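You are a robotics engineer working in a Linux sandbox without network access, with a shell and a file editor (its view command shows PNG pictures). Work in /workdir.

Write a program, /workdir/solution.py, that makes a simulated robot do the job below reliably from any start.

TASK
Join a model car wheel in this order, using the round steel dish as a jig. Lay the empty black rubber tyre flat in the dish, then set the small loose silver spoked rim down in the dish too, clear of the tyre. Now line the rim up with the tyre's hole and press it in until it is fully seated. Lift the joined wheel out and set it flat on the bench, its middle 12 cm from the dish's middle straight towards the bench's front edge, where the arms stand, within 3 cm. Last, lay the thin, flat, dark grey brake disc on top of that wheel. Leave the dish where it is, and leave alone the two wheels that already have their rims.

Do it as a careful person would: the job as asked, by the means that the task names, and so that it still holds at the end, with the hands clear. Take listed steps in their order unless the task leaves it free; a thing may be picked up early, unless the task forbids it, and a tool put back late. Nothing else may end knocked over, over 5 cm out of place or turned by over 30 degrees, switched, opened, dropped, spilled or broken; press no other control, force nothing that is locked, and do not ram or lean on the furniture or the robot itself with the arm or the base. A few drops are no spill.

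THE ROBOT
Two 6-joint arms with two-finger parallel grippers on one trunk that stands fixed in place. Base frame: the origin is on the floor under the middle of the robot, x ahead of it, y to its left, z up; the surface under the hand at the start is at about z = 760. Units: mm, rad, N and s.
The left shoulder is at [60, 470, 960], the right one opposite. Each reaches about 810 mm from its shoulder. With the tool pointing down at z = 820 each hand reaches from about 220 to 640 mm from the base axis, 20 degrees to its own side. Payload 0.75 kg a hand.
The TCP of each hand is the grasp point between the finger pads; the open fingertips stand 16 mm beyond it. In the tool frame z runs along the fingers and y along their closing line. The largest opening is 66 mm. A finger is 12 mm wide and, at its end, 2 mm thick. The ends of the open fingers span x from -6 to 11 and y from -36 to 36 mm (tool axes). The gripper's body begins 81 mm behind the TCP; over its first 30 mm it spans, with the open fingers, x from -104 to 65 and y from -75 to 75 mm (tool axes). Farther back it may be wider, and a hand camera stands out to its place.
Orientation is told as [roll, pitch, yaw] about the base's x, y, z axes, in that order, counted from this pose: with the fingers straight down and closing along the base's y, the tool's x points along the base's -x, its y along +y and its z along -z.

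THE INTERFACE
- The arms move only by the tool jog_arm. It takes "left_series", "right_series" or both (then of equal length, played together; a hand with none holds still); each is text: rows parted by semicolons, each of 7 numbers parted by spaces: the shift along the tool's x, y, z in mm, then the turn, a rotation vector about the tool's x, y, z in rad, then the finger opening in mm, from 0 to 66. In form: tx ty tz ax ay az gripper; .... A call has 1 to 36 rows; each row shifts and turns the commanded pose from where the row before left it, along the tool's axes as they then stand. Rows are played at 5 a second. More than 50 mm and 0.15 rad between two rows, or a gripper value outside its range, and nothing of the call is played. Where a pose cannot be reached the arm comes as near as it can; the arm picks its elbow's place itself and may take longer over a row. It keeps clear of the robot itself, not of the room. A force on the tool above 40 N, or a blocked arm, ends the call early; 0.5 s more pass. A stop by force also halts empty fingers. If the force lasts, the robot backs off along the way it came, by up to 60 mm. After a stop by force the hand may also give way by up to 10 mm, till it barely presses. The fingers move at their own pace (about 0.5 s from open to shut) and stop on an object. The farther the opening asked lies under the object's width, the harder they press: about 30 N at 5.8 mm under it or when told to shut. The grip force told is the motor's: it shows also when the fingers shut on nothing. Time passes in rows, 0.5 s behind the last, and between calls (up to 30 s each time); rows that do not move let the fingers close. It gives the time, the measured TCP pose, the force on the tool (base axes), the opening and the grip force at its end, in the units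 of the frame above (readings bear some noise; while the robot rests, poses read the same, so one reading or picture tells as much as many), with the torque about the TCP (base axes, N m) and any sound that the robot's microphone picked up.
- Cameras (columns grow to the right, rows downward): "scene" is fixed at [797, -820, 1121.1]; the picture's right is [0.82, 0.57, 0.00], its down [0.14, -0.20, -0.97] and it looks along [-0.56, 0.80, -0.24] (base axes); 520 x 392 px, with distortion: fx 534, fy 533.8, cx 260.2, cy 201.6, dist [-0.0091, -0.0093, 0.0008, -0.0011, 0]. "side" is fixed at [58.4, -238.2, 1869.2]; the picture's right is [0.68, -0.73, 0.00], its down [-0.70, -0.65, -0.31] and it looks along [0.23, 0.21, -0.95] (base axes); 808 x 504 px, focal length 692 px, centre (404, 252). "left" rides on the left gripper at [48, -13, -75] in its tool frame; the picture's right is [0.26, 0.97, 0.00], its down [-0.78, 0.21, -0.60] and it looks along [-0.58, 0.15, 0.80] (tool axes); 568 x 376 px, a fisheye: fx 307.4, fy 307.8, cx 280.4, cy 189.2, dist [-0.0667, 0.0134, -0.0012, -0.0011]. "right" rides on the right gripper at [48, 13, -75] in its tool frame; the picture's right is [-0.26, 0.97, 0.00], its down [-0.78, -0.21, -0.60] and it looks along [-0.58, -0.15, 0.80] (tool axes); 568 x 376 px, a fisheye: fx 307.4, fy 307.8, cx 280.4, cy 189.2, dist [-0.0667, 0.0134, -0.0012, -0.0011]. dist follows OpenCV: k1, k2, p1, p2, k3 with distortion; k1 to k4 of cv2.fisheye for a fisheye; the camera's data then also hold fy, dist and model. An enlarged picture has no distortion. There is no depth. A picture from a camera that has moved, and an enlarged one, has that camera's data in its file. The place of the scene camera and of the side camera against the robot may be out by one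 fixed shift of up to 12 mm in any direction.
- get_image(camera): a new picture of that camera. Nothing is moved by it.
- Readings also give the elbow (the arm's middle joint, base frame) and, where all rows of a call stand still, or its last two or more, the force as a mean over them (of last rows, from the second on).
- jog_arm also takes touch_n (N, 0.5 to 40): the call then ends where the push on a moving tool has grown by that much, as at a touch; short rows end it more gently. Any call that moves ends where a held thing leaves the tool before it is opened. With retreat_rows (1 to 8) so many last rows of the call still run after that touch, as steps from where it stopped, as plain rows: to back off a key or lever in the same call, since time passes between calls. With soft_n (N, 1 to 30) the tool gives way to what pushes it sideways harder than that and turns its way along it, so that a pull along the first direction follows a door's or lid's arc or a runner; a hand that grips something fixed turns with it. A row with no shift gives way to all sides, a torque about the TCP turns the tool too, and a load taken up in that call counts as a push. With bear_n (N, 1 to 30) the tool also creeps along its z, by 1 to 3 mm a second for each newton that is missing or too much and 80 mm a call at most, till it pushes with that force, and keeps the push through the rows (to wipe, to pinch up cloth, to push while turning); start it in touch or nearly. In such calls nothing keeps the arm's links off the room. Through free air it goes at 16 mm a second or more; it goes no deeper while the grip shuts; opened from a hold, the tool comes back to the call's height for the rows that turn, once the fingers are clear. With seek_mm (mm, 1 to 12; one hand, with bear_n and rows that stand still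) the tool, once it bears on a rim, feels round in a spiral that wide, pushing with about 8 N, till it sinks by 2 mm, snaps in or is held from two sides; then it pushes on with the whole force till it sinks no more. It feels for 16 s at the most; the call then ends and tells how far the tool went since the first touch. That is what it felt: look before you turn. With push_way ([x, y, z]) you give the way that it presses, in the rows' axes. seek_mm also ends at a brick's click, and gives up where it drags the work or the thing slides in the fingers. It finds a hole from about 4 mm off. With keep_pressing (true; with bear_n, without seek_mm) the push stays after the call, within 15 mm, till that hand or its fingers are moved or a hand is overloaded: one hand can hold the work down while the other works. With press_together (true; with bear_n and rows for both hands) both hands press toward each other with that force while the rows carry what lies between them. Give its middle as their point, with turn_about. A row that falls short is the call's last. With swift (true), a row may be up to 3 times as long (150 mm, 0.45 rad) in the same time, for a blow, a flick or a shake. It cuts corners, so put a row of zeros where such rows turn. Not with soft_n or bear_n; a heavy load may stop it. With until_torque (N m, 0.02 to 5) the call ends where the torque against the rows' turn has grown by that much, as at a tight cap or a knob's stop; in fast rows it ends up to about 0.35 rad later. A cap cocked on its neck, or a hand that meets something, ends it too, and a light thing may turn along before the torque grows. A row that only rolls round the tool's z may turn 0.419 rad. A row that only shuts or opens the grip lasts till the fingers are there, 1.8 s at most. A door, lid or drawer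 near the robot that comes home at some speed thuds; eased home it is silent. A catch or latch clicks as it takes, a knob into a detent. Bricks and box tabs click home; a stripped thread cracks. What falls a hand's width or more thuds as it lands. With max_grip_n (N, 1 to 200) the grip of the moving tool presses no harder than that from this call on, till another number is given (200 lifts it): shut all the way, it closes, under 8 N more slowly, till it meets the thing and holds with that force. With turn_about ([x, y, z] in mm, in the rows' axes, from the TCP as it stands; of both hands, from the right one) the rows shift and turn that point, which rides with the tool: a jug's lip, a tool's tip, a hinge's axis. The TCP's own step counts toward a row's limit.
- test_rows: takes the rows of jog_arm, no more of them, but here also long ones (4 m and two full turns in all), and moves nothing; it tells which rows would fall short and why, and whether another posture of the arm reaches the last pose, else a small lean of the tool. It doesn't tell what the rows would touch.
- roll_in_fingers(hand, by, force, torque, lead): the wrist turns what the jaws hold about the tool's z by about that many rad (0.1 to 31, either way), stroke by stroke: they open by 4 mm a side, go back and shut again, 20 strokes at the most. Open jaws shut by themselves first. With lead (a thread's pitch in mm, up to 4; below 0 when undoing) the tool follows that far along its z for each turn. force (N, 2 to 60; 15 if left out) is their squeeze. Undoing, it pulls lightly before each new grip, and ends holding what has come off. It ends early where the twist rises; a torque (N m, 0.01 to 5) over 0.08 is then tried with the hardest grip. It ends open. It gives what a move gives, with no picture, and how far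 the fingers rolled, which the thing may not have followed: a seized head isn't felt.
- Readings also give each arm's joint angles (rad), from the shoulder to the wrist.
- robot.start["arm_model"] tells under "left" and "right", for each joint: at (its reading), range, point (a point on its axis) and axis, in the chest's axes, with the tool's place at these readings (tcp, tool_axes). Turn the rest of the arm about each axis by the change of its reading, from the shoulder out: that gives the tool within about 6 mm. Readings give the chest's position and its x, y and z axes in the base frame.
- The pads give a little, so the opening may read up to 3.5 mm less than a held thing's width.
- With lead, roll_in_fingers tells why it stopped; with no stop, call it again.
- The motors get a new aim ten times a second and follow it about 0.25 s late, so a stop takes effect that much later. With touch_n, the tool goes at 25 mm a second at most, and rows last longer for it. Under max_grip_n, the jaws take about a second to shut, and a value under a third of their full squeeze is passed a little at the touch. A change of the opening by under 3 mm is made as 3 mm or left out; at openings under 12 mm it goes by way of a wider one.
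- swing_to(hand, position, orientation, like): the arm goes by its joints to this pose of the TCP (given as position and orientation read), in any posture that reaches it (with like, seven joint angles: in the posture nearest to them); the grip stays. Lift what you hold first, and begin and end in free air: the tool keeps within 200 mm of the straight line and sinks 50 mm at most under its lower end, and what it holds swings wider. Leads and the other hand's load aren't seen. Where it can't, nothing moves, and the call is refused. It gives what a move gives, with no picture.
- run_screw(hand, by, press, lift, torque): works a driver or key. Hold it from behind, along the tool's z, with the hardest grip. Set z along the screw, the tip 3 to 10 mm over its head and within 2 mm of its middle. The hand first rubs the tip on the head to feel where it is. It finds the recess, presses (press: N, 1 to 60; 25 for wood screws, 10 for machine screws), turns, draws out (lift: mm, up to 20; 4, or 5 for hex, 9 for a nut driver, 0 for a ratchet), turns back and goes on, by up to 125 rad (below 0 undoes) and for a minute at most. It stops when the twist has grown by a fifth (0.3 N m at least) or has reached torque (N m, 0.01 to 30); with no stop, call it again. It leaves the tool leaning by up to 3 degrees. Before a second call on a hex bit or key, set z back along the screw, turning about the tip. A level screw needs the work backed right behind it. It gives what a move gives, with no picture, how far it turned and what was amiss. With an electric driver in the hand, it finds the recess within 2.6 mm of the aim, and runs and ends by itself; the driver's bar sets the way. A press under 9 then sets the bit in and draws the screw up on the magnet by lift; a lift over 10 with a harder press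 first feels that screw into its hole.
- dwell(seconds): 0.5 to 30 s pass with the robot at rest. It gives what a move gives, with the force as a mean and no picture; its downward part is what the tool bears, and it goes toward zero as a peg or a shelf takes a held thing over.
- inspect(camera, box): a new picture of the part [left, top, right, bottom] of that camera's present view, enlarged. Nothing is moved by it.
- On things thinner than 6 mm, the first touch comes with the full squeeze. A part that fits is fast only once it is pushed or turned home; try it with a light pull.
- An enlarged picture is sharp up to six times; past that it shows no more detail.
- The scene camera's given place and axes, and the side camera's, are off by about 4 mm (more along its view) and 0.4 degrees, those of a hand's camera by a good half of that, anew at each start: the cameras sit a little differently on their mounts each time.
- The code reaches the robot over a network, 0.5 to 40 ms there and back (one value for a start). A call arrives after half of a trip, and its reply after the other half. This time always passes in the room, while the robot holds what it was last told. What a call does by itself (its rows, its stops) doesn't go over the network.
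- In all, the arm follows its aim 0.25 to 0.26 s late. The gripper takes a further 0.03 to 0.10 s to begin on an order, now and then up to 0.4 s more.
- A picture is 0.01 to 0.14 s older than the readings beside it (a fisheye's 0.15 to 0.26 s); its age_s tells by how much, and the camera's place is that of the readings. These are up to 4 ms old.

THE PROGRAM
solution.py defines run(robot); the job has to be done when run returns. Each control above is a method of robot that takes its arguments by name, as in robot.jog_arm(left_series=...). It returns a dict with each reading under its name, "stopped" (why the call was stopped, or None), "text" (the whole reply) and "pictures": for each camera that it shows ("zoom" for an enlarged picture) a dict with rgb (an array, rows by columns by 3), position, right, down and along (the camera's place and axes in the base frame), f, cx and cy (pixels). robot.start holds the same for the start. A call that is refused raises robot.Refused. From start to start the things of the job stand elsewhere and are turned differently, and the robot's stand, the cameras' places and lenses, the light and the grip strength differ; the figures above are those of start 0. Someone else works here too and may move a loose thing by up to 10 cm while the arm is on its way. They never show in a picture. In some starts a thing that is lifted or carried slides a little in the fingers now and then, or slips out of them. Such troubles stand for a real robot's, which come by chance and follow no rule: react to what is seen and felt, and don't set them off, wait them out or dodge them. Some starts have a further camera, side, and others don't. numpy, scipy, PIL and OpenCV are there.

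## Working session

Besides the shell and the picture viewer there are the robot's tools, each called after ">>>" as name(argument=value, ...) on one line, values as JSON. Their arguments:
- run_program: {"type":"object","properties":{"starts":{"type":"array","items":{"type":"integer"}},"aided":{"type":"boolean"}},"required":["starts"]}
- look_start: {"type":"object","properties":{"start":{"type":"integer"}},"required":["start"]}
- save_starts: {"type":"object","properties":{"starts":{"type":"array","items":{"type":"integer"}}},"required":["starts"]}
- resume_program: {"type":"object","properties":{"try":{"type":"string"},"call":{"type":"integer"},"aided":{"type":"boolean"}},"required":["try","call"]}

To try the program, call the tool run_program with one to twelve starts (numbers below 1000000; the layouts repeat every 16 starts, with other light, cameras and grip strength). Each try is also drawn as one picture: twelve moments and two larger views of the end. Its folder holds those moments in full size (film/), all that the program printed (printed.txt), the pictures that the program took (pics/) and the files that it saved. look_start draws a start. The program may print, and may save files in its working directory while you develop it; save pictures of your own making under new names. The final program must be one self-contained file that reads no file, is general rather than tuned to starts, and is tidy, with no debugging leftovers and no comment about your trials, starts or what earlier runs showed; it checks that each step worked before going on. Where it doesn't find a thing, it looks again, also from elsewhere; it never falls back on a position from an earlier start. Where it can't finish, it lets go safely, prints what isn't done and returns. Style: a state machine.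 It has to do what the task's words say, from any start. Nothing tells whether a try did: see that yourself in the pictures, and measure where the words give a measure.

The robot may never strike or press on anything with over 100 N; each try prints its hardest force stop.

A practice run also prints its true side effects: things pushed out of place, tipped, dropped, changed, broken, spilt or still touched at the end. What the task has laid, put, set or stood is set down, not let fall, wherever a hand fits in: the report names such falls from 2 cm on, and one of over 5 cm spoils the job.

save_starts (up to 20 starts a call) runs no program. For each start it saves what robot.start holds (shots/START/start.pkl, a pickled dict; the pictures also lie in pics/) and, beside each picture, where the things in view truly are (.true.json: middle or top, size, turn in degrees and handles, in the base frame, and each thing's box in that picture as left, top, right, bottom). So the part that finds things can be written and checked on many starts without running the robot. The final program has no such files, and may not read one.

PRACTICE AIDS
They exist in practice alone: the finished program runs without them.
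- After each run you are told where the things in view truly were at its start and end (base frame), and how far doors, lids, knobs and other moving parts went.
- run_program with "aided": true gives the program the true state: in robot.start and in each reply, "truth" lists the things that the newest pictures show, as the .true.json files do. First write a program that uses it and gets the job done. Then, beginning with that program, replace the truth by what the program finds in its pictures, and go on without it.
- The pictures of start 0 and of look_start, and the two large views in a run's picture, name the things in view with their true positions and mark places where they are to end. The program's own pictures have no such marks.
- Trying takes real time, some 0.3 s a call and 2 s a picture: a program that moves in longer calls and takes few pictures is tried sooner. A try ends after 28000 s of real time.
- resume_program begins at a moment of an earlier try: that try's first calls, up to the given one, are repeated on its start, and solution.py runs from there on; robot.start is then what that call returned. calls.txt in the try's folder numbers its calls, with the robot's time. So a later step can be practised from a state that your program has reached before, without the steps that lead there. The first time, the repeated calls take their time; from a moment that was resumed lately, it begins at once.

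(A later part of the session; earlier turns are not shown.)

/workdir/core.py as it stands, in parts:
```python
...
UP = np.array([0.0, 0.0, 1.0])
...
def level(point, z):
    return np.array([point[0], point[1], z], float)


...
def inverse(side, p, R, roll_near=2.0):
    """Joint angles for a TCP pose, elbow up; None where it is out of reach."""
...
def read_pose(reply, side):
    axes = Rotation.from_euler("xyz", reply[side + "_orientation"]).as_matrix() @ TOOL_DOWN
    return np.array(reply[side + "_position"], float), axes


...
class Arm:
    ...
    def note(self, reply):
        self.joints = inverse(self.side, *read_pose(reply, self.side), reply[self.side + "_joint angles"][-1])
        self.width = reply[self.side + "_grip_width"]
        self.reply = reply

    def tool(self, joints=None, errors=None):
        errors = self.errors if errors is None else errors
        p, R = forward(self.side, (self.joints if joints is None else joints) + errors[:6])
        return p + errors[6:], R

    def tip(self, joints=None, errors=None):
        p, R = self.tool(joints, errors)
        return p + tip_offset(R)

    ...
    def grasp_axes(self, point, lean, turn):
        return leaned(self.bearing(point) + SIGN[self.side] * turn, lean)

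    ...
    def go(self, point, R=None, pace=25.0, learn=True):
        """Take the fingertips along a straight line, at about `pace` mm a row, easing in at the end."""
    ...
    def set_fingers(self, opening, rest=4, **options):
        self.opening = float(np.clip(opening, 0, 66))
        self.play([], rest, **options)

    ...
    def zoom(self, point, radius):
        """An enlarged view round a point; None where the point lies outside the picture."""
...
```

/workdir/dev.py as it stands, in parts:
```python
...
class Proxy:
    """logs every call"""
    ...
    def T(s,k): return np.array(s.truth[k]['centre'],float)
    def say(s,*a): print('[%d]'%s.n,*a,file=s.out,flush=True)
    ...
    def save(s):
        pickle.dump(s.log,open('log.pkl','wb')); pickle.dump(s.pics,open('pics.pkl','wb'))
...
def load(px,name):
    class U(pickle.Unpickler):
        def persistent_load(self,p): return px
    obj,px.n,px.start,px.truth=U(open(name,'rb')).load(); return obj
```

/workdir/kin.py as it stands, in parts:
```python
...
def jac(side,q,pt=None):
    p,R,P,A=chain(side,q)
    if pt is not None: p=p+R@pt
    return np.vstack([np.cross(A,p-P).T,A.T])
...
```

View /workdir/v/m.png

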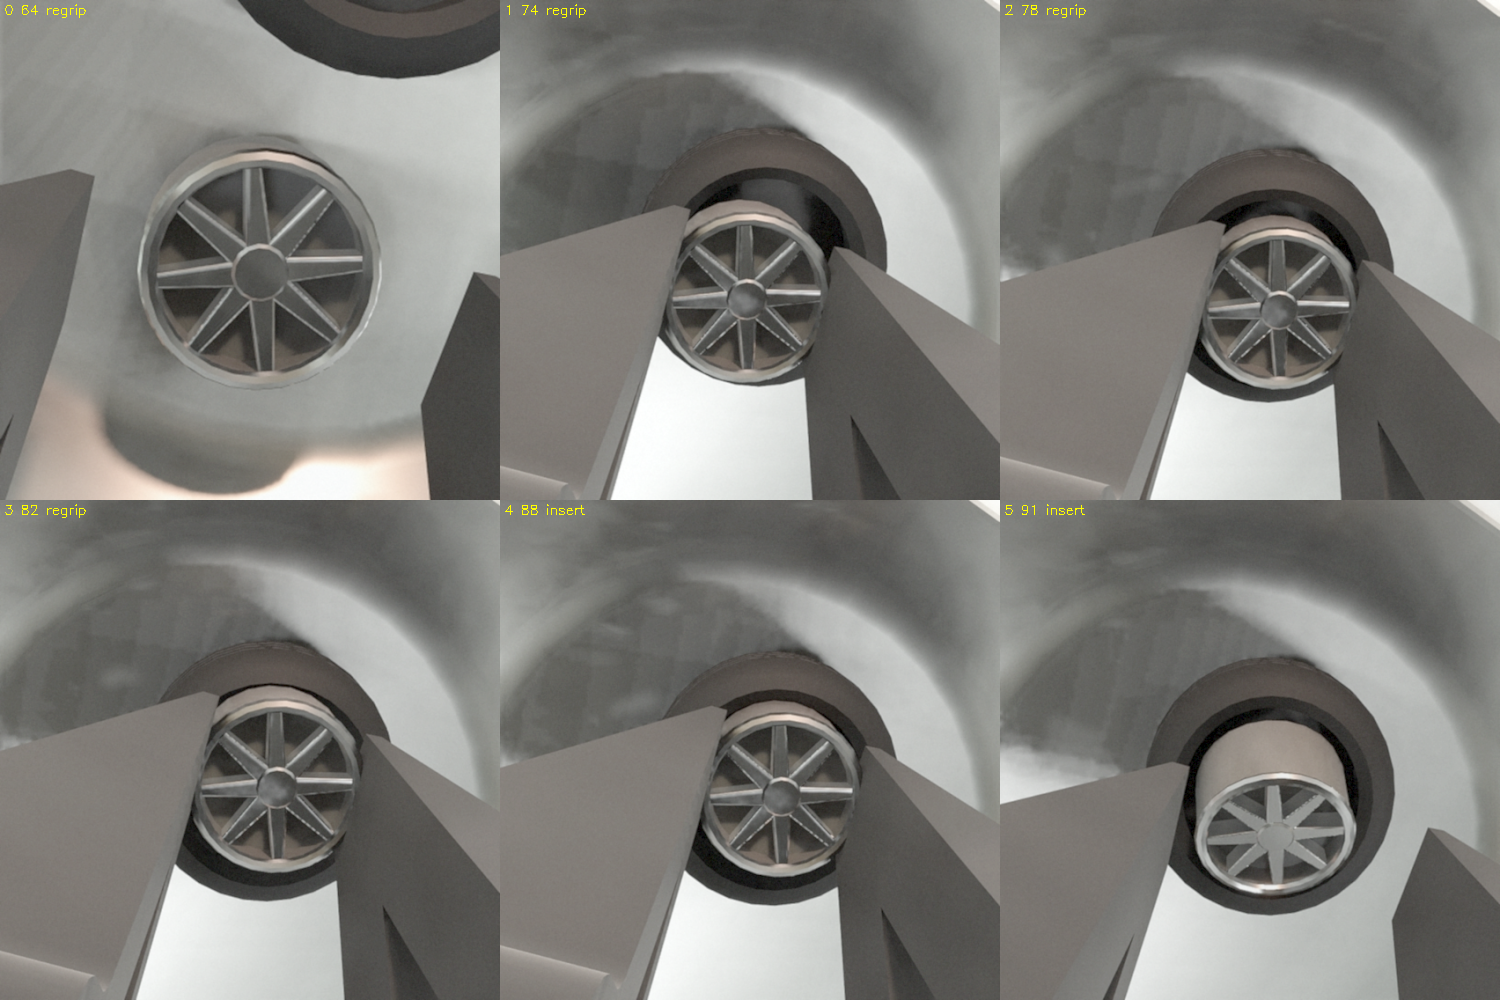

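```bash
cd /workdir && cat > t_tau.py <<'E'
import pickle,sys
from core import *
from kin import jac
np.set_printoptions(linewidth=220,suppress=True,precision=2)
L=pickle.load(open('runs/007_start4/log.pkl','rb'))+pickle.load(open('runs/008_start4/log.pkl','rb'))
st=pickle.load(open('shots/4/start.pkl','rb')); side='left'
p,R=read_pose(st,side); rows=[]
for e in L:
    if e['name']!='jog_arm' or side+'_series' not in e['kw']: continue
    for r in e['kw'][side+'_series'].split(';'):
        r=np.array(r.split(),float); p=p+R@r[:3]; R=R@Rotation.from_rotvec(r[3:6]).as_matrix()
    aim=inverse(side,p,R); r=e['r']; q=inverse(side,*read_pose(r,side))
    J=jac(side,q); J[:3]/=1000; tau=J.T@np.r_[r[side+'_force'],r[side+'_ft_torque']]
    rows.append((e['n'],aim,q,tau))
for (n,aim,q,tau),(n0,aim0,q0,_) in zip(rows[1:],rows):
    if n>20: print(n,'daim',((aim-aim0)*1000).round().astype(int),'dq',((q-q0)*1000).round().astype(int),'aim-q',((aim-q)*1000).round().astype(int),'tau',tau,'q3 %.2f'%q[2])
print(L[-1]['r']['text'])
E
python3 t_tau.py
```

```text
21 daim [  9  85  19 -14 -70  15] dq [  7  49  16 -11 -67  10] aim-q [ 4 11 10  0 -9  1] tau [-0.4  -3.05 -2.71  0.13 -0.67  0.03] q3 1.51
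23 daim [  0  18   1  10 -19   0] dq [  2  18   1   0 -16   6] aim-q [  2  11   9  10 -12  -5] tau [-0.19 -2.38 -0.96 -0.14  0.28 -0.12] q3 1.51
24 daim [ 0  4  0  0 -8  0] dq [  0   4   2  10 -11  -6] aim-q [ 2 11  8  0 -9  1] tau [-0.37 -2.9  -1.9  -0.08 -0.2  -0.06] q3 1.51
25 daim [-5  4  0  0 -4  0] dq [ 0  2  2 -6 -6  8] aim-q [-2 13  6  6 -6 -8] tau [ 0.21 -2.33 -0.94  0.03  0.11 -0.06] q3 1.51
26 daim [ 0  4  0  0 -4  0] dq [ 0  3  2  3 -3 -3] aim-q [-2 15  4  3 -7 -4] tau [ 0.38 -2.47 -0.77  0.12  0.42 -0.03] q3 1.52
27 daim [-1  4  0  0 -6  0] dq [-1  0  1  3 -2 -6] aim-q [ -2  19   3   0 -12   2] tau [ 0.67 -4.13 -0.9   0.17  0.9  -0.11] q3 1.52
28 daim [-1  4  0  0 -6  0] dq [ 0  1 -2  0  2 -2] aim-q [ -2  22   5   0 -19   4] tau [ 0.67 -4.82 -0.08  0.34  1.69 -0.05] q3 1.51
30 daim [0 0 0 0 0 0] dq [ 3  0  1  3 -3  2] aim-q [ -5  22   4  -3 -17   2] tau [ 0.75 -5.52 -1.39  0.41  1.03 -0.02] q3 1.52
31 daim [  10 -104  -30  -12   89    4] dq [  3 -54 -21 -14  71   7] aim-q [  2 -28  -5  -1   2  -1] tau [-0.26  4.71  2.74 -0.27  0.18 -0.02] q3 1.50
33 daim [-135  462 -815  -26  399   42] dq [-128  436 -836  -28  415   47] aim-q [ -5  -1  16   2 -14  -6] tau [1.36 3.49 6.21 0.17 5.06 0.  ] q3 0.66
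34 daim [ -3  20  50   8 -65 -13] dq [ -4  12  53   2 -72 -12] aim-q [-4  7 12  7 -7 -7] tau [ 0.36 -3.22 -1.63  0.1   0.06 -0.05] q3 0.71
35 daim [ 5  4  0  0 -7  0] dq [ 0  1 -1  0 -1  0] aim-q [  1   9  14   7 -14  -7] tau [-0.55 -2.16  0.86 -0.16  2.21 -0.03] q3 0.71
36 daim [ 0  4  0  0 -6  0] dq [ 1  1 -2  4 -4  3] aim-q [  0  12  15   3 -16 -10] tau [ 0.63 -2.44  0.82  0.09  2.31 -0.02] q3 0.71
37 daim [0 0 0 0 0 0] dq [ 0  0  1 -1 -6 -2] aim-q [  0  12  14   4 -10  -8] tau [-0.6  -3.59 -0.89  0.07  1.03  0.02] q3 0.71
38 daim [  1 -81 -75  -7 111  17] dq [ -1 -29 -75   0 108  11] aim-q [  3 -40  15  -4  -7  -2] tau [-1.14 -1.39 -5.51 -0.03 -5.67  0.02] q3 0.64
40 daim [ -39 -556 1084   45 -512  -81] dq [ -34 -573 1088   42 -509  -81] aim-q [ -2 -23  11  -2 -10  -1] tau [-0.21  1.04 -3.93  0.01 -2.41 -0.11] q3 1.72
42 daim [  5 107 -22   7 -59  -9] dq [  1  70  -8  12 -57 -16] aim-q [  3  14  -3  -7 -12   7] tau [ 0.    0.46  4.39 -0.1   2.78  0.07] q3 1.72
44 daim [  0  21  -1   0 -20   0] dq [  1  21  -4  -5 -25   9] aim-q [ 1 15  0 -2 -7 -2] tau [-0.05 -1.4   0.76  0.06  1.05  0.04] q3 1.71
45 daim [ 0  4  0  0 12  0] dq [ 0  5  0 -2  6  3] aim-q [ 1 14  0  0  0 -5] tau [-0.24 -0.25  2.48 -0.07  1.35  0.08] q3 1.71
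46 daim [  0   4   0   0 -10   0] dq [ 0  5  0  1  0 -1] aim-q [  1  13   0  -1 -10  -4] tau [-0.29  0.25  3.87 -0.2   2.19  0.01] q3 1.71
47 daim [ 0  5  0  0 -7  0] dq [ 0  7 -5 -4 -6  1] aim-q [  2  11   5   4 -12  -5] tau [-0.08 -0.41  1.42 -0.08  1.11  0.  ] q3 1.71
48 daim [1 4 0 0 0 0] dq [ 0  0  1  6 -5 -1] aim-q [ 3 15  4 -2 -7 -4] tau [ 0.28 -1.78 -0.75  0.03  0.24 -0.06] q3 1.71
49 daim [ 0  4  0  0 11  0] dq [ 0  2 -1 -1  1 -1] aim-q [ 2 16  5 -1  3 -3] tau [-0.64 -2.55 -1.17 -0.12 -0.22 -0.05] q3 1.71
50 daim [0 4 0 0 2 0] dq [ 0  1 -2  2 10 -2] aim-q [ 3 20  7 -3 -5 -2] tau [ 0.21 -1.4   1.91 -0.06  1.17  0.  ] q3 1.70
51 daim [ 0  4  0  0 -6  0] dq [0 0 0 0 0 0] aim-q [  2  24   8  -3 -10  -2] tau [-0.42 -4.23 -1.12  0.08  0.62  0.02] q3 1.70
53 daim [0 0 0 0 0 0] dq [ 6  1 -2 -2  2  4] aim-q [ -4  23   9  -1 -13  -5] tau [ 0.08 -5.59 -1.72  0.28  0.7   0.02] q3 1.70
54 daim [   0 -116   12  -17   63   29] dq [ -2 -70  11  -8  54  13] aim-q [ -2 -24  10  -9  -3  11] tau [-0.4   0.78 -3.87  0.21 -2.82  0.09] q3 1.71
56 daim [  18  440 -788  -36  362   55] dq [  14  412 -786  -44  370   70] aim-q [  2   4   8  -1 -11  -4] tau [0.88 2.79 6.48 0.02 4.58 0.03] q3 0.93
57 daim [  0  25  38  12 -60 -21] dq [  1  25  25   8 -51 -20] aim-q [  2   4  22   3 -20  -5] tau [ 0.21 -0.52  2.81 -0.17  2.75 -0.02] q3 0.95
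58 daim [ 0  4  0  0 -8  0] dq [ 0  1  0 -2 -9  3] aim-q [  1   7  22   5 -20  -8] tau [ 0.27 -4.76 -2.74  0.2  -0.27 -0.04] q3 0.95
59 daim [ 0  3  0  0 -1  0] dq [ 0  0  2  1 -8 -1] aim-q [  1  11  20   5 -13  -8] tau [-0.68 -5.97 -4.31 -0.05 -1.19 -0.07] q3 0.95
60 daim [0 0 0 0 0 0] dq [-1  1  2  6 -6 -1] aim-q [ 2 10 19 -2 -7 -6] tau [-0.62 -8.04 -7.26  0.19 -3.01 -0.07] q3 0.96
61 daim [  0 -91 -58  -7  97  15] dq [  1 -45 -42  -8  93  11] aim-q [  2 -36   2   0  -4  -2] tau [-0.15  5.18  3.02 -0.21  0.34  0.  ] q3 0.91
63 daim [  1  66  46   8 -59 -14] dq [  1  24  31   0 -48  -2] aim-q [  1   5  17   7 -14 -13] tau [-0.88 -3.04 -2.8  -0.18 -1.07 -0.03] q3 0.94
65 daim [ -4  13   0   1 -15  -1] dq [  0  14   5   6 -19  -8] aim-q [ -3   4  12   2 -11  -7] tau [ 0.48 -1.71 -1.13  0.12 -0.16 -0.01] q3 0.95
66 daim [-1  0  0  0 -6  0] dq [ 0  3 -4  0  1  0] aim-q [ -4   2  16   2 -18  -7] tau [ 1.48  2.84  6.63 -0.02  4.64 -0.06] q3 0.95
67 daim [ -1 -35   0   0  -3   0] dq [-2  0 -1  4 -5 -7] aim-q [ -2 -34  17  -3 -15   0] tau [-0.19 -0.91 -4.88  0.07 -3.84 -0.06] q3 0.95
68 daim [ 0 -1  0  0 15  0] dq [-1  1  4  1  8  0] aim-q [ -1 -35  13  -3  -8  -1] tau [ 0.77  1.59 -0.99  0.13 -1.73 -0.03] q3 0.95
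69 daim [  4  -3   0   0 -11   0] dq [ 0 -1 -1 -3  1  0] aim-q [  3 -37  14   0 -20  -1] tau [-0.95  3.23  0.71 -0.24 -0.54  0.03] q3 0.95
70 daim [ 2 -2  0  0 -8  0] dq [ 1 -1  1  2 -8 -3] aim-q [  4 -37  13  -2 -21   2] tau [ 0.15  4.09  2.66 -0.17  0.91 -0.04] q3 0.95
71 daim [0 0 0 0 0 0] dq [ 1  0 -3 -2 -9  4] aim-q [  3 -38  16   0 -11  -1] tau [-0.74 -1.83 -3.07  0.06 -2.23  0.04] q3 0.95
72 daim [  0 -15 -50  -7  66  10] dq [  0 -18 -46  -3  65   6] aim-q [  2 -34  11  -4 -10   3] tau [-0.16  4.56  3.3  -0.16  0.91  0.04] q3 0.90
73 daim [  16  177 -248   -9  118   32] dq [  14  138 -241   -9  109   35] aim-q [ 5  4  4 -4 -2 -1] tau [ 0.64  2.75  6.08 -0.04  5.28 -0.  ] q3 0.66
75 daim [  4   1   0   0 -12   0] dq [  5   9 -15  -6   1   1] aim-q [  4  -3  20   1 -15  -2] tau [ 0.09  3.67  6.77 -0.19  5.63  0.03] q3 0.64
76 daim [ 1  0  0  0 20  0] dq [ 2  0  3 -1 18  2] aim-q [  3  -3  17   2 -14  -4] tau [ 0.56  3.87  6.46 -0.03  5.18 -0.01] q3 0.65
77 daim [ -4 -31   0   0 -10   0] dq [ 0  1  2  1 -6  1] aim-q [ -1 -35  15   1 -18  -5] tau [ 0.37  3.11  1.89 -0.13  0.55 -0.05] q3 0.65
79 daim [ 0 -4  0  0  0  0] dq [ 0 -3 -9  0  0 -1] aim-q [ -1 -36  24   1 -18  -4] tau [-1.26 -2.98 -6.34 -0.16 -5.55 -0.06] q3 0.64
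80 daim [ 0 40  0  0 21  0] dq [  0  -6  29   1 -10   1] aim-q [-1  9 -5  0 13 -5] tau [-0.81 -7.96 -8.61  0.27 -5.34 -0.02] q3 0.67
81 daim [  0 -47   0   0 -32   0] dq [ -1  -3 -11   1  -7   1] aim-q [  0 -34   6  -1 -11  -6] tau [-0.72 -1.9  -6.02 -0.05 -5.69  0.02] q3 0.66
83 daim [ 0 37  0  0 14  0] dq [ 0 -2  7  1  5 -6] aim-q [ 0  6 -1 -2 -2  0] tau [ 1.06  1.78  4.07  0.11  3.56 -0.02] q3 0.67
84 daim [  0   3   0   0 -12   0] dq [  0  14 -26   3   5  -2] aim-q [  0  -6  25  -5 -19   3] tau [ 0.03 -3.43 -3.16  0.08 -1.6  -0.03] q3 0.64
85 daim [-1  2  0  0 26  0] dq [ 0 -3 13 -6 15  2] aim-q [-1  0 12  1 -8  1] tau [0.44 0.57 2.27 0.15 2.16 0.01] q3 0.65
86 daim [  5   4   0   0 -17   0] dq [  0  10 -18   3   2  -1] aim-q [  4  -6  30  -2 -27   2] tau [ 0.08  2.61  5.47 -0.35  4.82 -0.05] q3 0.63
87 daim [ 0  3  0  0 -3  0] dq [ 1 -2  6 -1 -9  2] aim-q [  4  -1  24  -1 -21  -1] tau [-1.01 -5.   -3.97 -0.07 -1.71 -0.05] q3 0.64
89 daim [0 0 0 0 0 0] dq [  0  -1  13   1 -13  -2] aim-q [ 4  0 11 -2 -8  2] tau [-0.69 -3.27 -3.29 -0.01 -1.84  0.01] q3 0.65
90 daim [  0 -75  20  -3  27   3] dq [  2 -27  -2  -6  40   8] aim-q [  2 -48  32   0 -22  -2] tau [-0.84  4.83  3.21 -0.36  0.86  0.01] q3 0.65
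3.90 times; it has an f, cx and cy of its own
```

```bash
cd /workdir && python3 - <<'E'
import pickle
from core import *
np.set_printoptions(linewidth=220,suppress=True,precision=2)
L=pickle.load(open('runs/006_start4/log.pkl','rb'))
prev=None
for e in L[:36]:
    s=e['side']; r=e['r']; q=inverse(s,*read_pose(r,s)); p=read_pose(r,s)[0]
    if prev is not None and prev[0]==s and np.allclose(prev[3],e['qc']): print(s,e['hold'],((q-prev[1])*1000).round(1),p-prev[2],r[s+'_force'],prev[4],r[s+'_ft_torque'],prev[5],'q3 %.2f'%q[2])
    prev=(s,q,p,e['qc'],r[s+'_force'],r[s+'_ft_torque'])
L=pickle.load(open('runs/008_start4/log.pkl','rb'))
for e in L[18:24]:
    print(e['kw']); print(e['r']['text'])
E
```

```text
left 4 [-0.1  0.7 -0.  -0.2  1.4  7.8] [-0.1  0.3 -0.4] [-1.5, 2.2, 4.1] [3.1, -3.2, 5.7] [0.07, 0.04, 0.02] [0.37, 0.14, -0.13] q3 1.45
left 4 [ 0.5  1.   1.8 -0.3 -1.8  0.5] [-0.3  0.1 -1. ] [-2.9, 6.3, 1.0] [-1.5, 2.2, 4.1] [-0.08, -0.16, -0.05] [0.07, 0.04, 0.02] q3 1.45
left 4 [-0.5  0.8  2.4  3.5 -3.5 -0.6] [-0.3 -0.1 -1. ] [2.8, -4.6, 4.6] [-2.9, 6.3, 1.0] [0.35, 0.18, -0.06] [-0.08, -0.16, -0.05] q3 1.45
left 4 [ 0.8  0.2  0.5 -5.3 -0.8  4.6] [ 0.4  0.3 -0.3] [-2.8, 5.6, 1.0] [2.8, -4.6, 4.6] [-0.35, -0.16, 0.04] [0.35, 0.18, -0.06] q3 1.45
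left 2 [-0.2 -0.3  0.2  0.   0.1 -0.2] [0.  0.1 0.1] [12.6, -12.0, -1.5] [13.4, -13.7, -0.9] [0.33, 0.19, -0.08] [0.37, 0.29, -0.03] q3 1.52
left 2 [-0.   0.5 -0.9 -0.   0.4 -0. ] [ 0.1 -0.1  0. ] [-9.7, 11.1, -1.7] [-11.7, 14.4, -2.3] [-0.28, -0.1, 0.03] [-0.33, -0.18, -0.03] q3 1.28
left 2 [-0.2  1.1 -2.2 -0.8 -3.6  1.3] [ 1.  -0.6  0.4] [-4.8, 4.3, 3.1] [-8.1, 8.2, 2.4] [0.35, 0.17, -0.04] [0.4, 0.21, -0.07] q3 1.09
left 2 [ 0.9  3.1 -6.8 -0.6  2.6  2.7] [-0.1 -1.   0.4] [-11.1, 16.9, 0.6] [-13.5, 21.5, -0.3] [-0.08, 0.03, 0.02] [-0.16, -0.02, 0.05] q3 0.87
left 2 [-0.1 -1.4  2.6 -0.4 -2.1  1.1] [0.1 0.3 0. ] [18.9, -19.5, -2.6] [19.1, -20.7, -2.1] [0.31, 0.19, -0.24] [0.33, 0.16, -0.25] q3 1.00
left 2 [ 0.1  0.4 -1.  -0.1  0.6  0.2] [ 0.  -0.1  0.1] [-17.9, 19.6, -2.8] [-18.3, 20.7, -4.2] [-0.34, -0.22, 0.06] [-0.38, -0.19, 0.03] q3 0.82
left 2 [ 0.1 -0.5  0.2 -0.3  0.2  0.4] [-0.1  0.   0.2] [16.9, -20.3, -1.8] [18.5, -22.3, -1.4] [0.36, 0.18, -0.19] [0.37, 0.2, -0.17] q3 0.96
left 2 [-0.3  0.7 -1.3 -0.4  0.7  0.4] [0.2 0.  0. ] [-6.0, 5.9, 4.5] [-6.7, 6.3, 4.2] [0.26, 0.2, -0.26] [0.3, 0.16, -0.27] q3 0.84
left 2 [ 0.1  0.3 -0.9 -0.9  2.4  0.2] [-0.1  0.3  0.1] [15.9, -16.8, -1.1] [17.1, -18.8, -0.2] [-0.36, -0.19, -0.02] [-0.37, -0.26, 0.01] q3 1.01
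left 2 [ 0.1  0.1  1.2  0.  -1.3  0.1] [-0.1  0.  -0.4] [3.4, -1.5, 4.6] [3.2, -2.7, 5.3] [0.34, 0.19, -0.09] [0.37, 0.23, -0.11] q3 1.15
left 2 [ 0.4 -0.4  0.6 -0.1 -0.2  0.4] [-0.2  0.   0. ] [11.1, -12.9, 1.9] [12.1, -14.4, 2.1] [0.38, 0.15, -0.03] [0.45, 0.2, -0.06] q3 1.51
left 2 [ 0.2  2.1 -4.6 -0.9  2.5  1.1] [ 0.  -0.4  0.2] [-10.7, 15.8, 1.3] [-11.6, 17.3, 0.7] [0.36, 0.13, -0.25] [0.38, 0.12, -0.23] q3 0.84
left 2 [-0.8 -0.7  0.2 -0.6  1.5 -0.2] [0.3 0.5 0.2] [10.4, -15.0, -3.3] [12.7, -19.1, -2.8] [-0.37, -0.17, 0.17] [-0.36, -0.17, 0.14] q3 0.96
left 2 [-0.1 -1.9 -1.7  0.8  1.8  0. ] [-0.1  0.   1.6] [0.8, 1.2, -8.1] [0.7, 0.5, -8.0] [-0.44, -0.11, -0.02] [-0.41, -0.1, -0.01] q3 0.79
{'left_series': '19.785439 -2.977415 -27.487877 0.024539 0.073805 0.005600 9.000000;0.000000 0.000000 0.000000 0.000000 0.000000 0.000000 9.000000'}
time: 93.0
left_position: [472.6, -20.9, 805.4]
left_orientation: [0.047, 0.291, 2.011]
left_force: [21.9, -24.3, -4.3]
left_ft_torque: [0.38, 0.18, 0.0]
left_grip_width: 13.9
left_finger_force: 32.8
left_joint angles: [0.831, 1.084, 0.0, 0.658, 0.143, 1.138, 2.791]
left_elbow: [256.9, 254.0, 1048.1]
right_position: [328.7, -352.0, 924.6]
right_orientation: [0.005, 0.037, -2.424]
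right_force: [1.2, 1.1, -1.8]
right_ft_torque: [-0.01, -0.02, -0.01]
right_grip_width: 66.0
right_finger_force: 0.0
right_joint angles: [0.408, -0.126, 0.0, 2.187, 0.007, 1.045, 2.827]
right_elbow: [80.0, -462.0, 1265.1]
left joints allow a turn about the tool's z of: [5.76, -0.175]
chest position: [0.1, -0.2, 960.1]
chest axes: [[1.0, 0.0, 0.0], [0.0, 1.0, 0.0], [0.0, 0.0, 1.0]]
{'camera': 'left', 'box': [211, 70, 348, 207]}
3.81 times; it has an f, cx and cy of its own
{'left_series': '-15.286016 1.976610 20.968613 -0.015622 -0.048590 -0.004779 9.000000;0.000000 0.000000 0.000000 0.000000 0.000000 0.000000 9.000000'}
time: 94.0
left_position: [470.9, -19.5, 804.4]
left_orientation: [0.049, 0.283, 2.005]
left_force: [-14.3, 14.4, 1.7]
left_ft_torque: [-0.21, -0.2, 0.02]
left_grip_width: 13.9
left_finger_force: 33.1
left_joint angles: [0.833, 1.084, 0.0, 0.661, 0.143, 1.143, 2.786]
left_elbow: [257.0, 253.0, 1048.0]
right_position: [328.7, -352.0, 924.6]
right_orientation: [0.005, 0.037, -2.424]
right_force: [1.5, 0.9, -1.5]
right_ft_torque: [-0.03, 0.0, 0.02]
right_grip_width: 66.0
right_finger_force: 0.0
right_joint angles: [0.408, -0.126, 0.0, 2.187, 0.007, 1.045, 2.827]
right_elbow: [80.0, -462.0, 1265.1]
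left joints allow a turn about the tool's z of: [5.76, -0.175]
chest position: [0.1, -0.2, 960.1]
chest axes: [[1.0, 0.0, 0.0], [0.0, 1.0, 0.0], [0.0, 0.0, 1.0]]
{'left_series': '1.196909 -0.768545 1.869658 0.003235 0.008173 -0.000420 9.000000;0.000000 0.000000 0.000000 0.000000 0.000000 0.000000 9.000000'}
time: 95.0
left_position: [472.8, -21.9, 804.0]
left_orientation: [0.049, 0.29, 2.003]
left_force: [6.3, -7.4, 3.7]
left_ft_torque: [0.41, 0.23, -0.07]
left_grip_width: 13.9
left_finger_force: 32.8
left_joint angles: [0.831, 1.094, 0.0, 0.642, 0.147, 1.145, 2.784]
left_elbow: [258.0, 253.0, 1044.9]
right_position: [328.8, -352.0, 924.6]
right_orientation: [0.005, 0.037, -2.424]
right_force: [1.0, 0.4, -0.7]
right_ft_torque: [-0.04, -0.02, 0.03]
right_grip_width: 66.0
right_finger_force: 0.0
right_joint angles: [0.408, -0.126, 0.0, 2.187, 0.007, 1.045, 2.827]
right_elbow: [80.0, -462.0, 1265.1]
left joints allow a turn about the tool's z of: [5.76, -0.175]
chest position: [0.1, -0.2, 960.1]
chest axes: [[1.0, 0.0, 0.0], [0.0, 1.0, 0.0], [0.0, 0.0, 1.0]]
{'left_series': '-5.612782 1.506563 1.190049 -0.009381 -0.026068 -0.000792 9.000000;0.000000 0.000000 0.000000 0.000000 0.000000 0.000000 9.000000'}
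time: 95.9
left_position: [469.5, -17.4, 800.7]
left_orientation: [0.052, 0.265, 2.002]
left_force: [-9.2, 9.8, 1.9]
left_ft_torque: [-0.35, -0.16, 0.03]
left_grip_width: 13.9
left_finger_force: 33.1
left_joint angles: [0.831, 1.094, 0.0, 0.649, 0.141, 1.164, 2.786]
left_elbow: [258.0, 253.0, 1044.9]
right_position: [328.8, -352.0, 924.6]
right_orientation: [0.005, 0.037, -2.424]
right_force: [0.3, -0.5, -0.3]
right_ft_torque: [0.0, 0.03, 0.04]
right_grip_width: 66.0
right_finger_force: 0.0
right_joint angles: [0.408, -0.126, 0.0, 2.187, 0.007, 1.045, 2.827]
right_elbow: [80.0, -462.0, 1265.1]
left joints allow a turn about the tool's z of: [5.76, -0.175]
chest position: [0.1, -0.2, 960.1]
chest axes: [[1.0, 0.0, 0.0], [0.0, 1.0, 0.0], [0.0, 0.0, 1.0]]
{'left_series': '2.627059 1.882397 2.678504 0.003349 0.011580 0.004145 9.000000;0.000000 0.000000 0.000000 0.000000 0.000000 0.000000 9.000000'}
time: 96.8
left_position: [470.8, -19.5, 800.5]
left_orientation: [0.053, 0.272, 2.002]
left_force: [-17.5, 20.6, 2.2]
left_ft_torque: [-0.14, -0.29, 0.02]
left_grip_width: 13.9
left_finger_force: 32.9
left_joint angles: [0.831, 1.1, 0.0, 0.641, 0.143, 1.159, 2.784]
left_elbow: [257.9, 251.9, 1042.9]
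right_position: [328.8, -352.0, 924.7]
right_orientation: [0.005, 0.037, -2.424]
right_force: [1.4, 0.5, 0.1]
right_ft_torque: [-0.03, -0.01, 0.05]
right_grip_width: 66.0
right_finger_force: 0.1
right_joint angles: [0.408, -0.126, 0.0, 2.187, 0.007, 1.045, 2.827]
right_elbow: [80.0, -462.0, 1265.1]
left joints allow a turn about the tool's z of: [5.76, -0.175]
chest position: [0.1, -0.2, 960.1]
chest axes: [[1.0, 0.0, 0.0], [0.0, 1.0, 0.0], [0.0, 0.0, 1.0]]
```

```bash
cd /workdir && cat > solution.py <<'E'
import sys; sys.path.insert(0,'/workdir')
from ex import *
def run(robot):
    px=Proxy(robot)
    try:
        x=load(px,'/workdir/runs/008_start4/state2.pkl'); A=x.L; px.arms=dict(left=x.L,right=x.R)
        P=level(x.marks['tyre'].foot,805)
        def raw(rows,tag,**kw):
            q0=A.joints; t0=A.tip()
            A.note(px.jog_arm(left_series=';'.join(' '.join('%.6f'%v for v in [*r,A.opening]) for r in rows),**kw))
            px.say(tag,((A.joints-q0)*1000).round(1),A.tip()-t0,A.reply['left_force'],A.reply['left_ft_torque'],A.reply['stopped'] or '')
        Z=[0]*6
        for lean in (14,27):
            A.go(P,A.grasp_axes(P,np.radians(lean),.3)); px.say('lean',lean,A.joints)
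            for i in range(2): raw([Z,Z],'zero')
            for i in range(8): raw([[0,0,.01*(-1)**i,0,0,0],Z],'tiny')
            for i in range(8): raw([[0,0,.4*(-1)**i,0,0,0],Z],'0.4')
            for i in range(8): raw([[0,0,1.5*(-1)**i,0,0,0],Z],'1.5')
            for i in range(6): raw([[0,0,.1*(-1)**i,0,0,0]]*10+[Z],'10x.1')
            for i in range(6): raw([[0,0,1,0,0,0],[0,0,-1,0,0,0],Z],'pm1')
    finally: px.save()
E
```

```text
(no output)
```

>>> resume_program(try="008_start4", call=91, aided=true)

```text
start 4: the program ran to its end; ended at 200 s after 78 calls; force stops 0; side effects: tyre/cap doesn't lie flat; picture: runs/009_start4/film.png
truly, at the start (base frame, mm): front model tyre middle [352.0, 19.0, 765.0], turned -127.0 degrees; steel parts dish middle [473.0, -11.0, 768.0], turned -90.0 degrees; front silver model wheel middle [390.0, 100.0, 764.0], turned -90.0 degrees; bench front strip top [315.0, 50.0, 760.0], turned -90.0 degrees; grey brake disc middle [347.0, -200.0, 762.0], turned 117.0 degrees; steel tweezers middle [456.0, -250.0, 764.0], turned -90.0 degrees; tweezers leaf middle [452.0, -250.0, 763.0], turned to -0.0 degrees (shut 0.0, open 4.0); red cabin tub middle [506.0, 103.0, 771.0], turned -70.0 degrees; black chassis pan middle [667.0, -105.0, 770.0], turned -90.0 degrees; small clear bag middle [630.0, 38.0, 763.0]; red headlamp cover pair middle [658.0, 26.0, 761.0], turned -99.0 degrees; red car seat middle [625.0, 251.0, 771.0], turned -150.0 degrees; instruction sheet middle [704.0, -237.0, 760.0], its own corners [[576.0, -146.0, 760.0], [575.0, -328.0, 760.0], [832.0, -328.0, 760.0], [833.0, -147.0, 760.0]], 100% lying open; model engine middle [718.0, -107.0, 774.0], turned -90.0 degrees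; kit box lid middle [595.0, -432.0, 780.0], turned 0.0 degrees; left-hand red intake duct middle [647.0, 215.0, 765.0], turned -52.0 degrees
truly, at the end (base frame, mm): front model tyre middle [476.0, -24.0, 769.0], turned -120.0 degrees; steel parts dish middle [472.0, -14.0, 768.0], turned -89.0 degrees; front silver model wheel middle [476.0, -24.0, 775.0], turned -89.0 degrees; bench front strip top [315.0, 50.0, 760.0], turned -90.0 degrees; grey brake disc middle [347.0, -200.0, 762.0], turned 117.0 degrees; red cabin tub middle [506.0, 103.0, 771.0], turned -70.0 degrees; small clear bag middle [630.0, 38.0, 763.0]; red headlamp cover pair middle [658.0, 26.0, 761.0], turned -99.0 degrees; black chassis pan middle [667.0, -105.0, 770.0], turned -90.0 degrees; toothpick middle [687.0, 30.0, 766.0], turned -171.0 degrees; tweezers leaf middle [452.0, -250.0, 763.0], turned to -0.0 degrees (shut 0.0, open 4.0); red dashboard middle [693.0, 16.0, 769.0], turned -169.0 degrees; steel tweezers middle [456.0, -250.0, 764.0], turned -90.0 degrees; toothpick middle [698.0, 86.0, 761.0], turned -100.0 degrees; black rear subframe middle [727.0, 41.0, 762.0], turned -110.0 degrees; black exhaust manifold middle [724.0, 30.0, 761.0], turned -80.0 degrees
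truly, parts that move: tweezers leaf turns from 0 (shut) to 4 (open) degrees: -0 at the start, -0 to -0 on the way, -0 at the end
```

```bash
cd /workdir && cat runs/009_start4/log.txt; head -5 runs/008_start4/calls.txt; tail -2 runs/008_start4/calls.txt
```

```text
[92] lean 14 [0.83 1.06 0.59 0.14 1.21 2.77]
[93] zero [-0.1  1.4 -4.5 -0.1  3.   0.3] [ 0.22 -0.1   0.5 ] [-6.8, 6.5, -4.8] [-0.22, -0.32, 0.11] 
[94] zero [-0.1 -2.9  5.  -0.5 -3.3 -0.3] [0.1  0.19 0.3 ] [-6.2, 5.9, -4.7] [-0.21, -0.29, 0.04] 
[95] tiny [-0.   1.  -3.  -0.1  1.9  0.3] [ 0.11 -0.1   0.3 ] [8.9, -9.8, -2.3] [0.05, -0.1, 0.0] 
[96] tiny [-0.2 -0.2 -0.3  0.   0.5 -0.2] [0.1 0.1 0.2] [7.9, -11.0, -1.6] [0.05, -0.07, 0.03] 
[97] tiny [-0.4  1.6 -3.8 -0.   2.2 -0.1] [0.31 0.   0.2 ] [8.5, -9.5, -2.2] [0.08, -0.09, 0.01] 
[98] tiny [-0.1  0.5 -1.3 -0.   0.8 -0. ] [0.1 0.  0.1] [8.3, -9.7, -2.0] [0.03, -0.05, 0.0] 
[99] tiny [-0.1 -0.8  0.8  0.  -0.1 -0.1] [-0.   0.1  0.2] [6.9, -9.1, -1.9] [0.02, -0.04, 0.03] 
[100] tiny [-0.3 -2.5  4.7  1.  -4.  -1. ] [ 0.09 -0.04  0.19] [7.1, -8.5, -2.3] [0.05, -0.05, 0.05] 
[101] tiny [ 0.1 -0.8  0.3 -0.1  0.5  0.2] [-0.1  0.   0.4] [7.0, -9.0, -1.6] [0.05, -0.1, 0.03] 
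[102] tiny [-0.1  0.4 -1.5 -0.   1.1  0. ] [0.1 0.  0.2] [7.4, -7.5, -2.5] [0.06, -0.06, 0.03] 
[103] 0.4 [-0.3  0.9 -2.   0.7  1.4  0.5] [ 0.09 -0.    0.09] [7.0, -8.4, -1.5] [0.06, -0.11, 0.05] 
[104] 0.4 [ 0.  -0.1 -0.4 -0.   0.5  0.1] [0.  0.  0.2] [6.1, -8.4, -1.6] [0.03, -0.08, 0.05] 
[105] 0.4 [-0.1  0.5 -1.6 -0.   1.1  0. ] [0.1 0.  0.2] [6.7, -7.7, -2.3] [0.03, -0.11, 0.06] 
[106] 0.4 [ 0.  -0.1 -0.4 -0.   0.5  0.1] [0.  0.  0.2] [6.7, -6.7, -1.9] [0.1, -0.04, 0.03] 
[107] 0.4 [ 0.1 -1.1 11.8 -0.1 -5.5 -2.1] [-0.99  1.07 -3.18] [11.6, -13.5, -2.7] [0.27, 0.12, 0.0] 
[108] 0.4 [-0.4 -0.8 -0.3 -0.6 -0.2 -0.1] [0.42 0.09 0.6 ] [-7.4, 7.6, -6.2] [-0.25, -0.34, 0.06] 
[109] 0.4 [ 0.5  2.2  5.  -1.  -2.3  1. ] [-0.76  0.67 -3.07] [21.6, -23.6, -1.9] [0.35, 0.22, -0.02] 
[110] 0.4 [ 0.  -0.1 -0.2 -0.   0.3  0. ] [0.  0.  0.1] [21.5, -23.1, -1.4] [0.32, 0.23, -0.07] 
[111] 1.5 [-0.2 -3.   5.7  1.  -4.5 -1. ] [-0.01 -0.04  0.19] [15.1, -17.1, -2.4] [0.39, 0.23, -0.04] 
[112] 1.5 [ 0.1  2.3 -4.7 -0.9  4.2  0.8] [ 0.01  0.14 -0.09] [22.9, -24.9, -1.3] [0.4, 0.28, -0.07] 
[113] 1.5 [-0.2 -2.9  5.8  1.  -4.7 -1. ] [-0.02 -0.04  0.09] [13.9, -16.3, -2.1] [0.36, 0.21, -0.06] 
[114] 1.5 [-0.2  0.9 -2.7 -0.   1.9  0. ] [0.21 0.   0.3 ] [6.3, -7.3, -4.5] [0.04, -0.04, 0.03] 
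[115] 1.5 [-0.4 -1.7 -3.8  1.8 -1.2 -1.4] [ 0.85 -1.11  2.56] [-10.0, 9.0, -4.2] [-0.16, -0.21, 0.03] 
[116] 1.5 [-0.   2.  -5.6 -0.2  3.6  0.5] [ 0.22 -0.2   0.5 ] [14.0, -15.2, -1.5] [0.09, -0.07, 0.0] 
[117] 1.5 [ 0.  -1.4  1.7  0.  -0.3 -0. ] [-0.1  0.1  0.3] [12.7, -15.1, -1.0] [0.2, 0.13, 0.0] 
[118] 1.5 [-0.1 -0.7  0.8  0.  -0.  -0.1] [-0.   0.1  0.2] [1.4, -1.4, -4.3] [-0.23, -0.3, 0.07] 
[119] 10x.1 [-0.1 -2.4  1.8 -1.2 -2.   0.4] [ 0.44 -0.02  1.01] [-9.7, 10.1, -4.8] [-0.27, -0.32, 0.07] 
[120] 10x.1 [-0.1 -0.2 12.4  0.7 -4.6 -0.8] [-1.33  1.39 -3.99] [6.0, -6.4, -3.7] [-0.07, -0.16, 0.0] 
[121] 10x.1 [ -0.2   0.3 -14.9   0.2   7.4   0.5] [ 1.32 -1.39  4.67] [17.4, -17.8, 0.2] [0.29, 0.23, -0.03] 
[122] 10x.1 [-0.2  0.9  5.6 -0.9 -0.5 -0.5] [-0.67  1.19 -2.57] [15.7, -18.3, -1.7] [0.2, 0.08, 0.05] 
[123] 10x.1 [ 0.2 -1.9  1.8  1.  -1.6 -1.2] [-0.1  -0.34  0.69] [3.0, -3.9, -1.5] [0.19, 0.13, -0.05] 
[124] 10x.1 [-0.6 -3.3  3.4  1.4 -3.8 -0.3] [ 0.41 -0.27  1.18] [-7.4, 7.3, -4.2] [-0.22, -0.26, 0.03] 
[125] pm1 [  1.    3.4 -12.   -2.4   6.6   2.9] [ 0.5  -0.8   1.62] [15.9, -16.8, 0.1] [0.21, 0.16, 0.0] 
[126] pm1 [-0.2 -4.1  8.2  1.1 -5.9 -1.2] [-0.12  0.06  0.09] [-1.1, 1.6, -3.5] [-0.21, -0.26, 0.06] 
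[127] pm1 [-0.1  0.9 -5.9 -0.2  4.9  0.6] [ 0.23 -0.09  1.2 ] [-11.7, 12.2, -4.6] [-0.28, -0.28, 0.05] 
[128] pm1 [-0.   1.  -2.9 -0.1  1.9  0.3] [ 0.11 -0.1   0.3 ] [-5.1, 5.7, -4.0] [-0.27, -0.24, 0.1] 
[129] pm1 [ 0.1  0.6 -1.4 -0.1  0.8  0.3] [ 0.01 -0.1   0.1 ] [0.2, -0.1, -0.8] [-0.05, -0.1, 0.01] 
[130] pm1 [-0.1 -2.5 10.1  1.6 -3.8 -2.5] [-0.99  0.73 -1.71] [18.0, -20.2, 0.7] [0.34, 0.29, -0.06] 
[131] lean 27 [0.8  0.86 1.1  0.29 0.74 2.64]
[132] zero [ 0.2 -2.   3.9  0.1 -4.4  2.2] [0.01 0.05 0.21] [17.1, -17.3, -5.2] [0.32, 0.24, -0.14] 
[133] zero [-0.8 -0.3  1.8  3.5 -0.2 -3.6] [-0.26  0.29 -0.32] [17.4, -18.9, -5.5] [0.35, 0.23, -0.18] 
[134] tiny [-0.3 -0.2 -0.   0.1  0.3 -0.3] [0.1 0.1 0.1] [16.4, -16.6, -5.9] [0.31, 0.25, -0.13] 
[135] tiny [ 0.5 -0.7  0.6 -2.4 -0.7  1.3] [0.04 0.01 0.21] [15.9, -16.8, -6.0] [0.33, 0.19, -0.11] 
[136] tiny [ 0.1 -0.3  0.5  0.  -0.3  0.1] [-0.1 -0.   0. ] [14.4, -15.5, -4.6] [0.3, 0.22, -0.12] 
[137] tiny [ 0.2 -0.3 -0.1 -1.4 -0.2  3.1] [0.13 0.01 0.21] [13.8, -14.1, -5.2] [0.3, 0.19, -0.11] 
[138] tiny [-0.1 -0.6  0.4  0.   0.2 -0.1] [-0.   0.1  0.2] [13.6, -13.9, -5.2] [0.29, 0.17, -0.11] 
[139] tiny [-0.5 -2.1  3.4  2.1 -2.9 -2.3] [-0.03  0.15  0.4 ] [13.0, -12.6, -4.4] [0.24, 0.18, -0.11] 
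[140] tiny [-0.1 -0.  -0.6 -0.1  0.7  0.1] [0.11 0.   0.2 ] [12.4, -12.3, -5.0] [0.26, 0.14, -0.12] 
[141] tiny [ 0.  -0.3 -0.1 -0.1  0.4  0.2] [0.  0.  0.2] [11.9, -11.7, -4.9] [0.21, 0.17, -0.11] 
[142] 0.4 [-0.3 -0.5 -0.1 -0.   0.7 -0.1] [0.1 0.1 0.3] [11.9, -11.2, -4.0] [0.35, 0.29, -0.12] 
[143] 0.4 [-0.2 -1.3  2.5  1.9 -2.8 -1.9] [-0.02 -0.05  0.2 ] [11.7, -10.3, -3.8] [0.26, 0.24, -0.13] 
[144] 0.4 [ 0.  -0.5 -0.2 -0.2  0.6  0.3] [0.01 0.   0.3 ] [8.6, -8.7, -4.4] [0.19, 0.16, -0.06] 
[145] 0.4 [-0.1 -0.6  0.4  0.   0.2 -0.1] [-0.   0.1  0.2] [9.4, -8.7, -4.5] [0.17, 0.15, -0.08] 
[146] 0.4 [ 0.  -0.3 -0.1 -0.1  0.4  0.2] [0.  0.  0.2] [8.2, -8.5, -4.5] [0.13, 0.16, -0.11] 
[147] 0.4 [ 0.2 -0.  -1.5  0.9 -0.4 -0.3] [ 0.21 -0.53  0.6 ] [-1.3, 1.0, -5.4] [-0.16, -0.24, 0.05] 
[148] 0.4 [ 0.7  0.1 -2.1 -4.4  1.6  4.2] [ 0.27 -0.06  0.42] [-0.1, 0.0, -5.0] [-0.15, -0.2, 0.07] 
[149] 0.4 [ 0.  -0.9  0.9  0.  -0.1 -0. ] [-0.1  0.1  0.2] [11.4, -11.9, -4.6] [0.12, 0.05, -0.06] 
[150] 1.5 [-0.3 -1.   1.9  1.9 -2.6 -2. ] [ 0.08 -0.05  0.2 ] [3.4, -3.1, -3.3] [0.15, 0.16, -0.08] 
[151] 1.5 [ 0.1 -0.2 -0.7 -0.4  0.8  0.6] [ 0.01 -0.1   0.3 ] [9.7, -11.0, -3.8] [0.17, 0.08, -0.08] 
[152] 1.5 [-0.3  0.6 -2.3 -0.4  1.7  0.4] [ 0.31 -0.09  0.3 ] [1.8, -2.1, -3.4] [0.22, 0.14, -0.11] 
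[153] 1.5 [-0.2 -0.9  1.4  1.7 -2.1 -1.6] [ 0.09 -0.14  0.3 ] [8.7, -9.4, -3.6] [0.2, 0.12, -0.11] 
[154] 1.5 [ 0.  -0.3 -0.1 -0.1  0.4  0.2] [0.  0.  0.2] [-0.6, 1.2, -3.1] [0.07, 0.02, -0.03] 
[155] 1.5 [ 0.1 -0.2 -0.7 -0.4  0.8  0.6] [ 0.01 -0.1   0.3 ] [6.7, -6.3, -3.4] [0.03, -0.01, -0.04] 
[156] 1.5 [ 0.  -0.3 -0.1 -0.1  0.4  0.2] [0.  0.  0.2] [10.8, -11.1, -2.1] [0.27, 0.23, -0.11] 
[157] 1.5 [ 0.  -0.2 -0.1 -0.1  0.2  0.1] [0.  0.  0.1] [13.5, -13.9, -4.9] [0.18, 0.05, -0.05] 
[158] 10x.1 [-0.7 -2.   3.5  2.4 -3.  -2.8] [0.07 0.25 0.3 ] [4.6, -4.3, -3.1] [0.11, 0.05, -0.03] 
[159] 10x.1 [ 0.8 -1.1 -1.1 -3.8  1.   4. ] [ 0.17 -0.18  0.92] [6.4, -6.8, -3.1] [-0.01, 0.01, -0.04] 
[160] 10x.1 [-0.3 -0.1 -1.5  1.1 -0.1 -0.9] [ 0.41 -0.33  0.69] [5.1, -5.7, -2.7] [0.12, 0.12, -0.09] 
[161] 10x.1 [ 0.  -0.8  0.9  0.  -0.1 -0. ] [-0.1  0.1  0.2] [0.0, 1.3, -2.6] [-0.08, -0.09, 0.03] 
[162] 10x.1 [-0.2 -1.1  0.3  1.8  0.4 -3.1] [-0.12 -0.12  0.59] [-3.7, 3.4, -2.8] [-0.04, -0.15, 0.01] 
[163] 10x.1 [-0.1 -0.5 -0.1  2.  -0.9 -0.7] [ 0.09 -0.34  0.49] [6.2, -7.0, -3.7] [-0.03, -0.02, 0.05] 
[164] pm1 [ 0.  -0.2 -0.1 -0.1  0.2  0.1] [0.  0.  0.1] [6.7, -7.0, -3.4] [-0.02, -0.09, -0.02] 
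[165] pm1 [ 0.  -0.3 -0.1 -0.1  0.4  0.2] [0.  0.  0.2] [6.6, -7.3, -2.7] [-0.08, -0.09, 0.03] 
[166] pm1 [-0.1 -0.4  0.5  0.1 -0.  -0.2] [-0.   0.1  0.1] [5.3, -6.4, -3.2] [-0.07, -0.12, 0.03] 
[167] pm1 [ 0.  -0.2 -0.1 -0.1  0.2  0.1] [0.  0.  0.1] [7.0, -6.2, -1.9] [0.06, 0.05, -0.04] 
[168] pm1 [-0.   0.2 -1.2 -0.3  0.9  0.4] [ 0.11 -0.09  0.2 ] [0.7, -0.2, -2.1] [-0.09, -0.13, 0.04] 
[169] pm1 [ 0.  -0.2 -0.1 -0.1  0.2  0.1] [0.  0.  0.1] [6.1, -6.7, -2.0] [0.12, 0.09, -0.04] 
1 7.4 s jog_arm
2 13.1 s jog_arm
3 14.1 s jog_arm
4 14.1 s inspect
5 14.2 s get_image
90 101.1 s jog_arm
91 101.1 s inspect
```

```bash
cd /workdir && cat > solution.py <<'E'
import sys; sys.path.insert(0,'/workdir')
from ex import *
def run(robot):
    px=Proxy(robot)
    try:
        x=load(px,'/workdir/runs/008_start4/state1.pkl'); A=x.L; px.arms=dict(left=x.L,right=x.R); ty=x.marks['tyre']
        def rep(tag):
            A.zoom(ty.foot+10*UP,24); px.say(tag,px.T('rim')-px.T('tyre'),px.truth['rim']['tilt'],px.T('tyre'),px.T('dish'),A.tip(),A.width,A.reply['left_force'])
        def raw(rows,tag,**kw):
            A.note(px.jog_arm(left_series=';'.join(' '.join('%.6f'%v for v in [*r,A.opening]) for r in rows),**kw))
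            px.say(A.reply['text'].split('right_position')[0], A.reply['text'].split('chest axes')[1][50:],A.reply['stopped']); rep(tag)
        Z=[0]*6; R=A.tool()[1]; rep('start')
        raw([Z]*5,'seek',bear_n=6,seek_mm=2,push_way=list(map(float,-UP@R)))
        raw([Z]*10,'bear',bear_n=20,push_way=list(map(float,-UP@R)))
        A.set_fingers(22); rep('open')
    finally: px.save()
E
```

```text
(no output)
```

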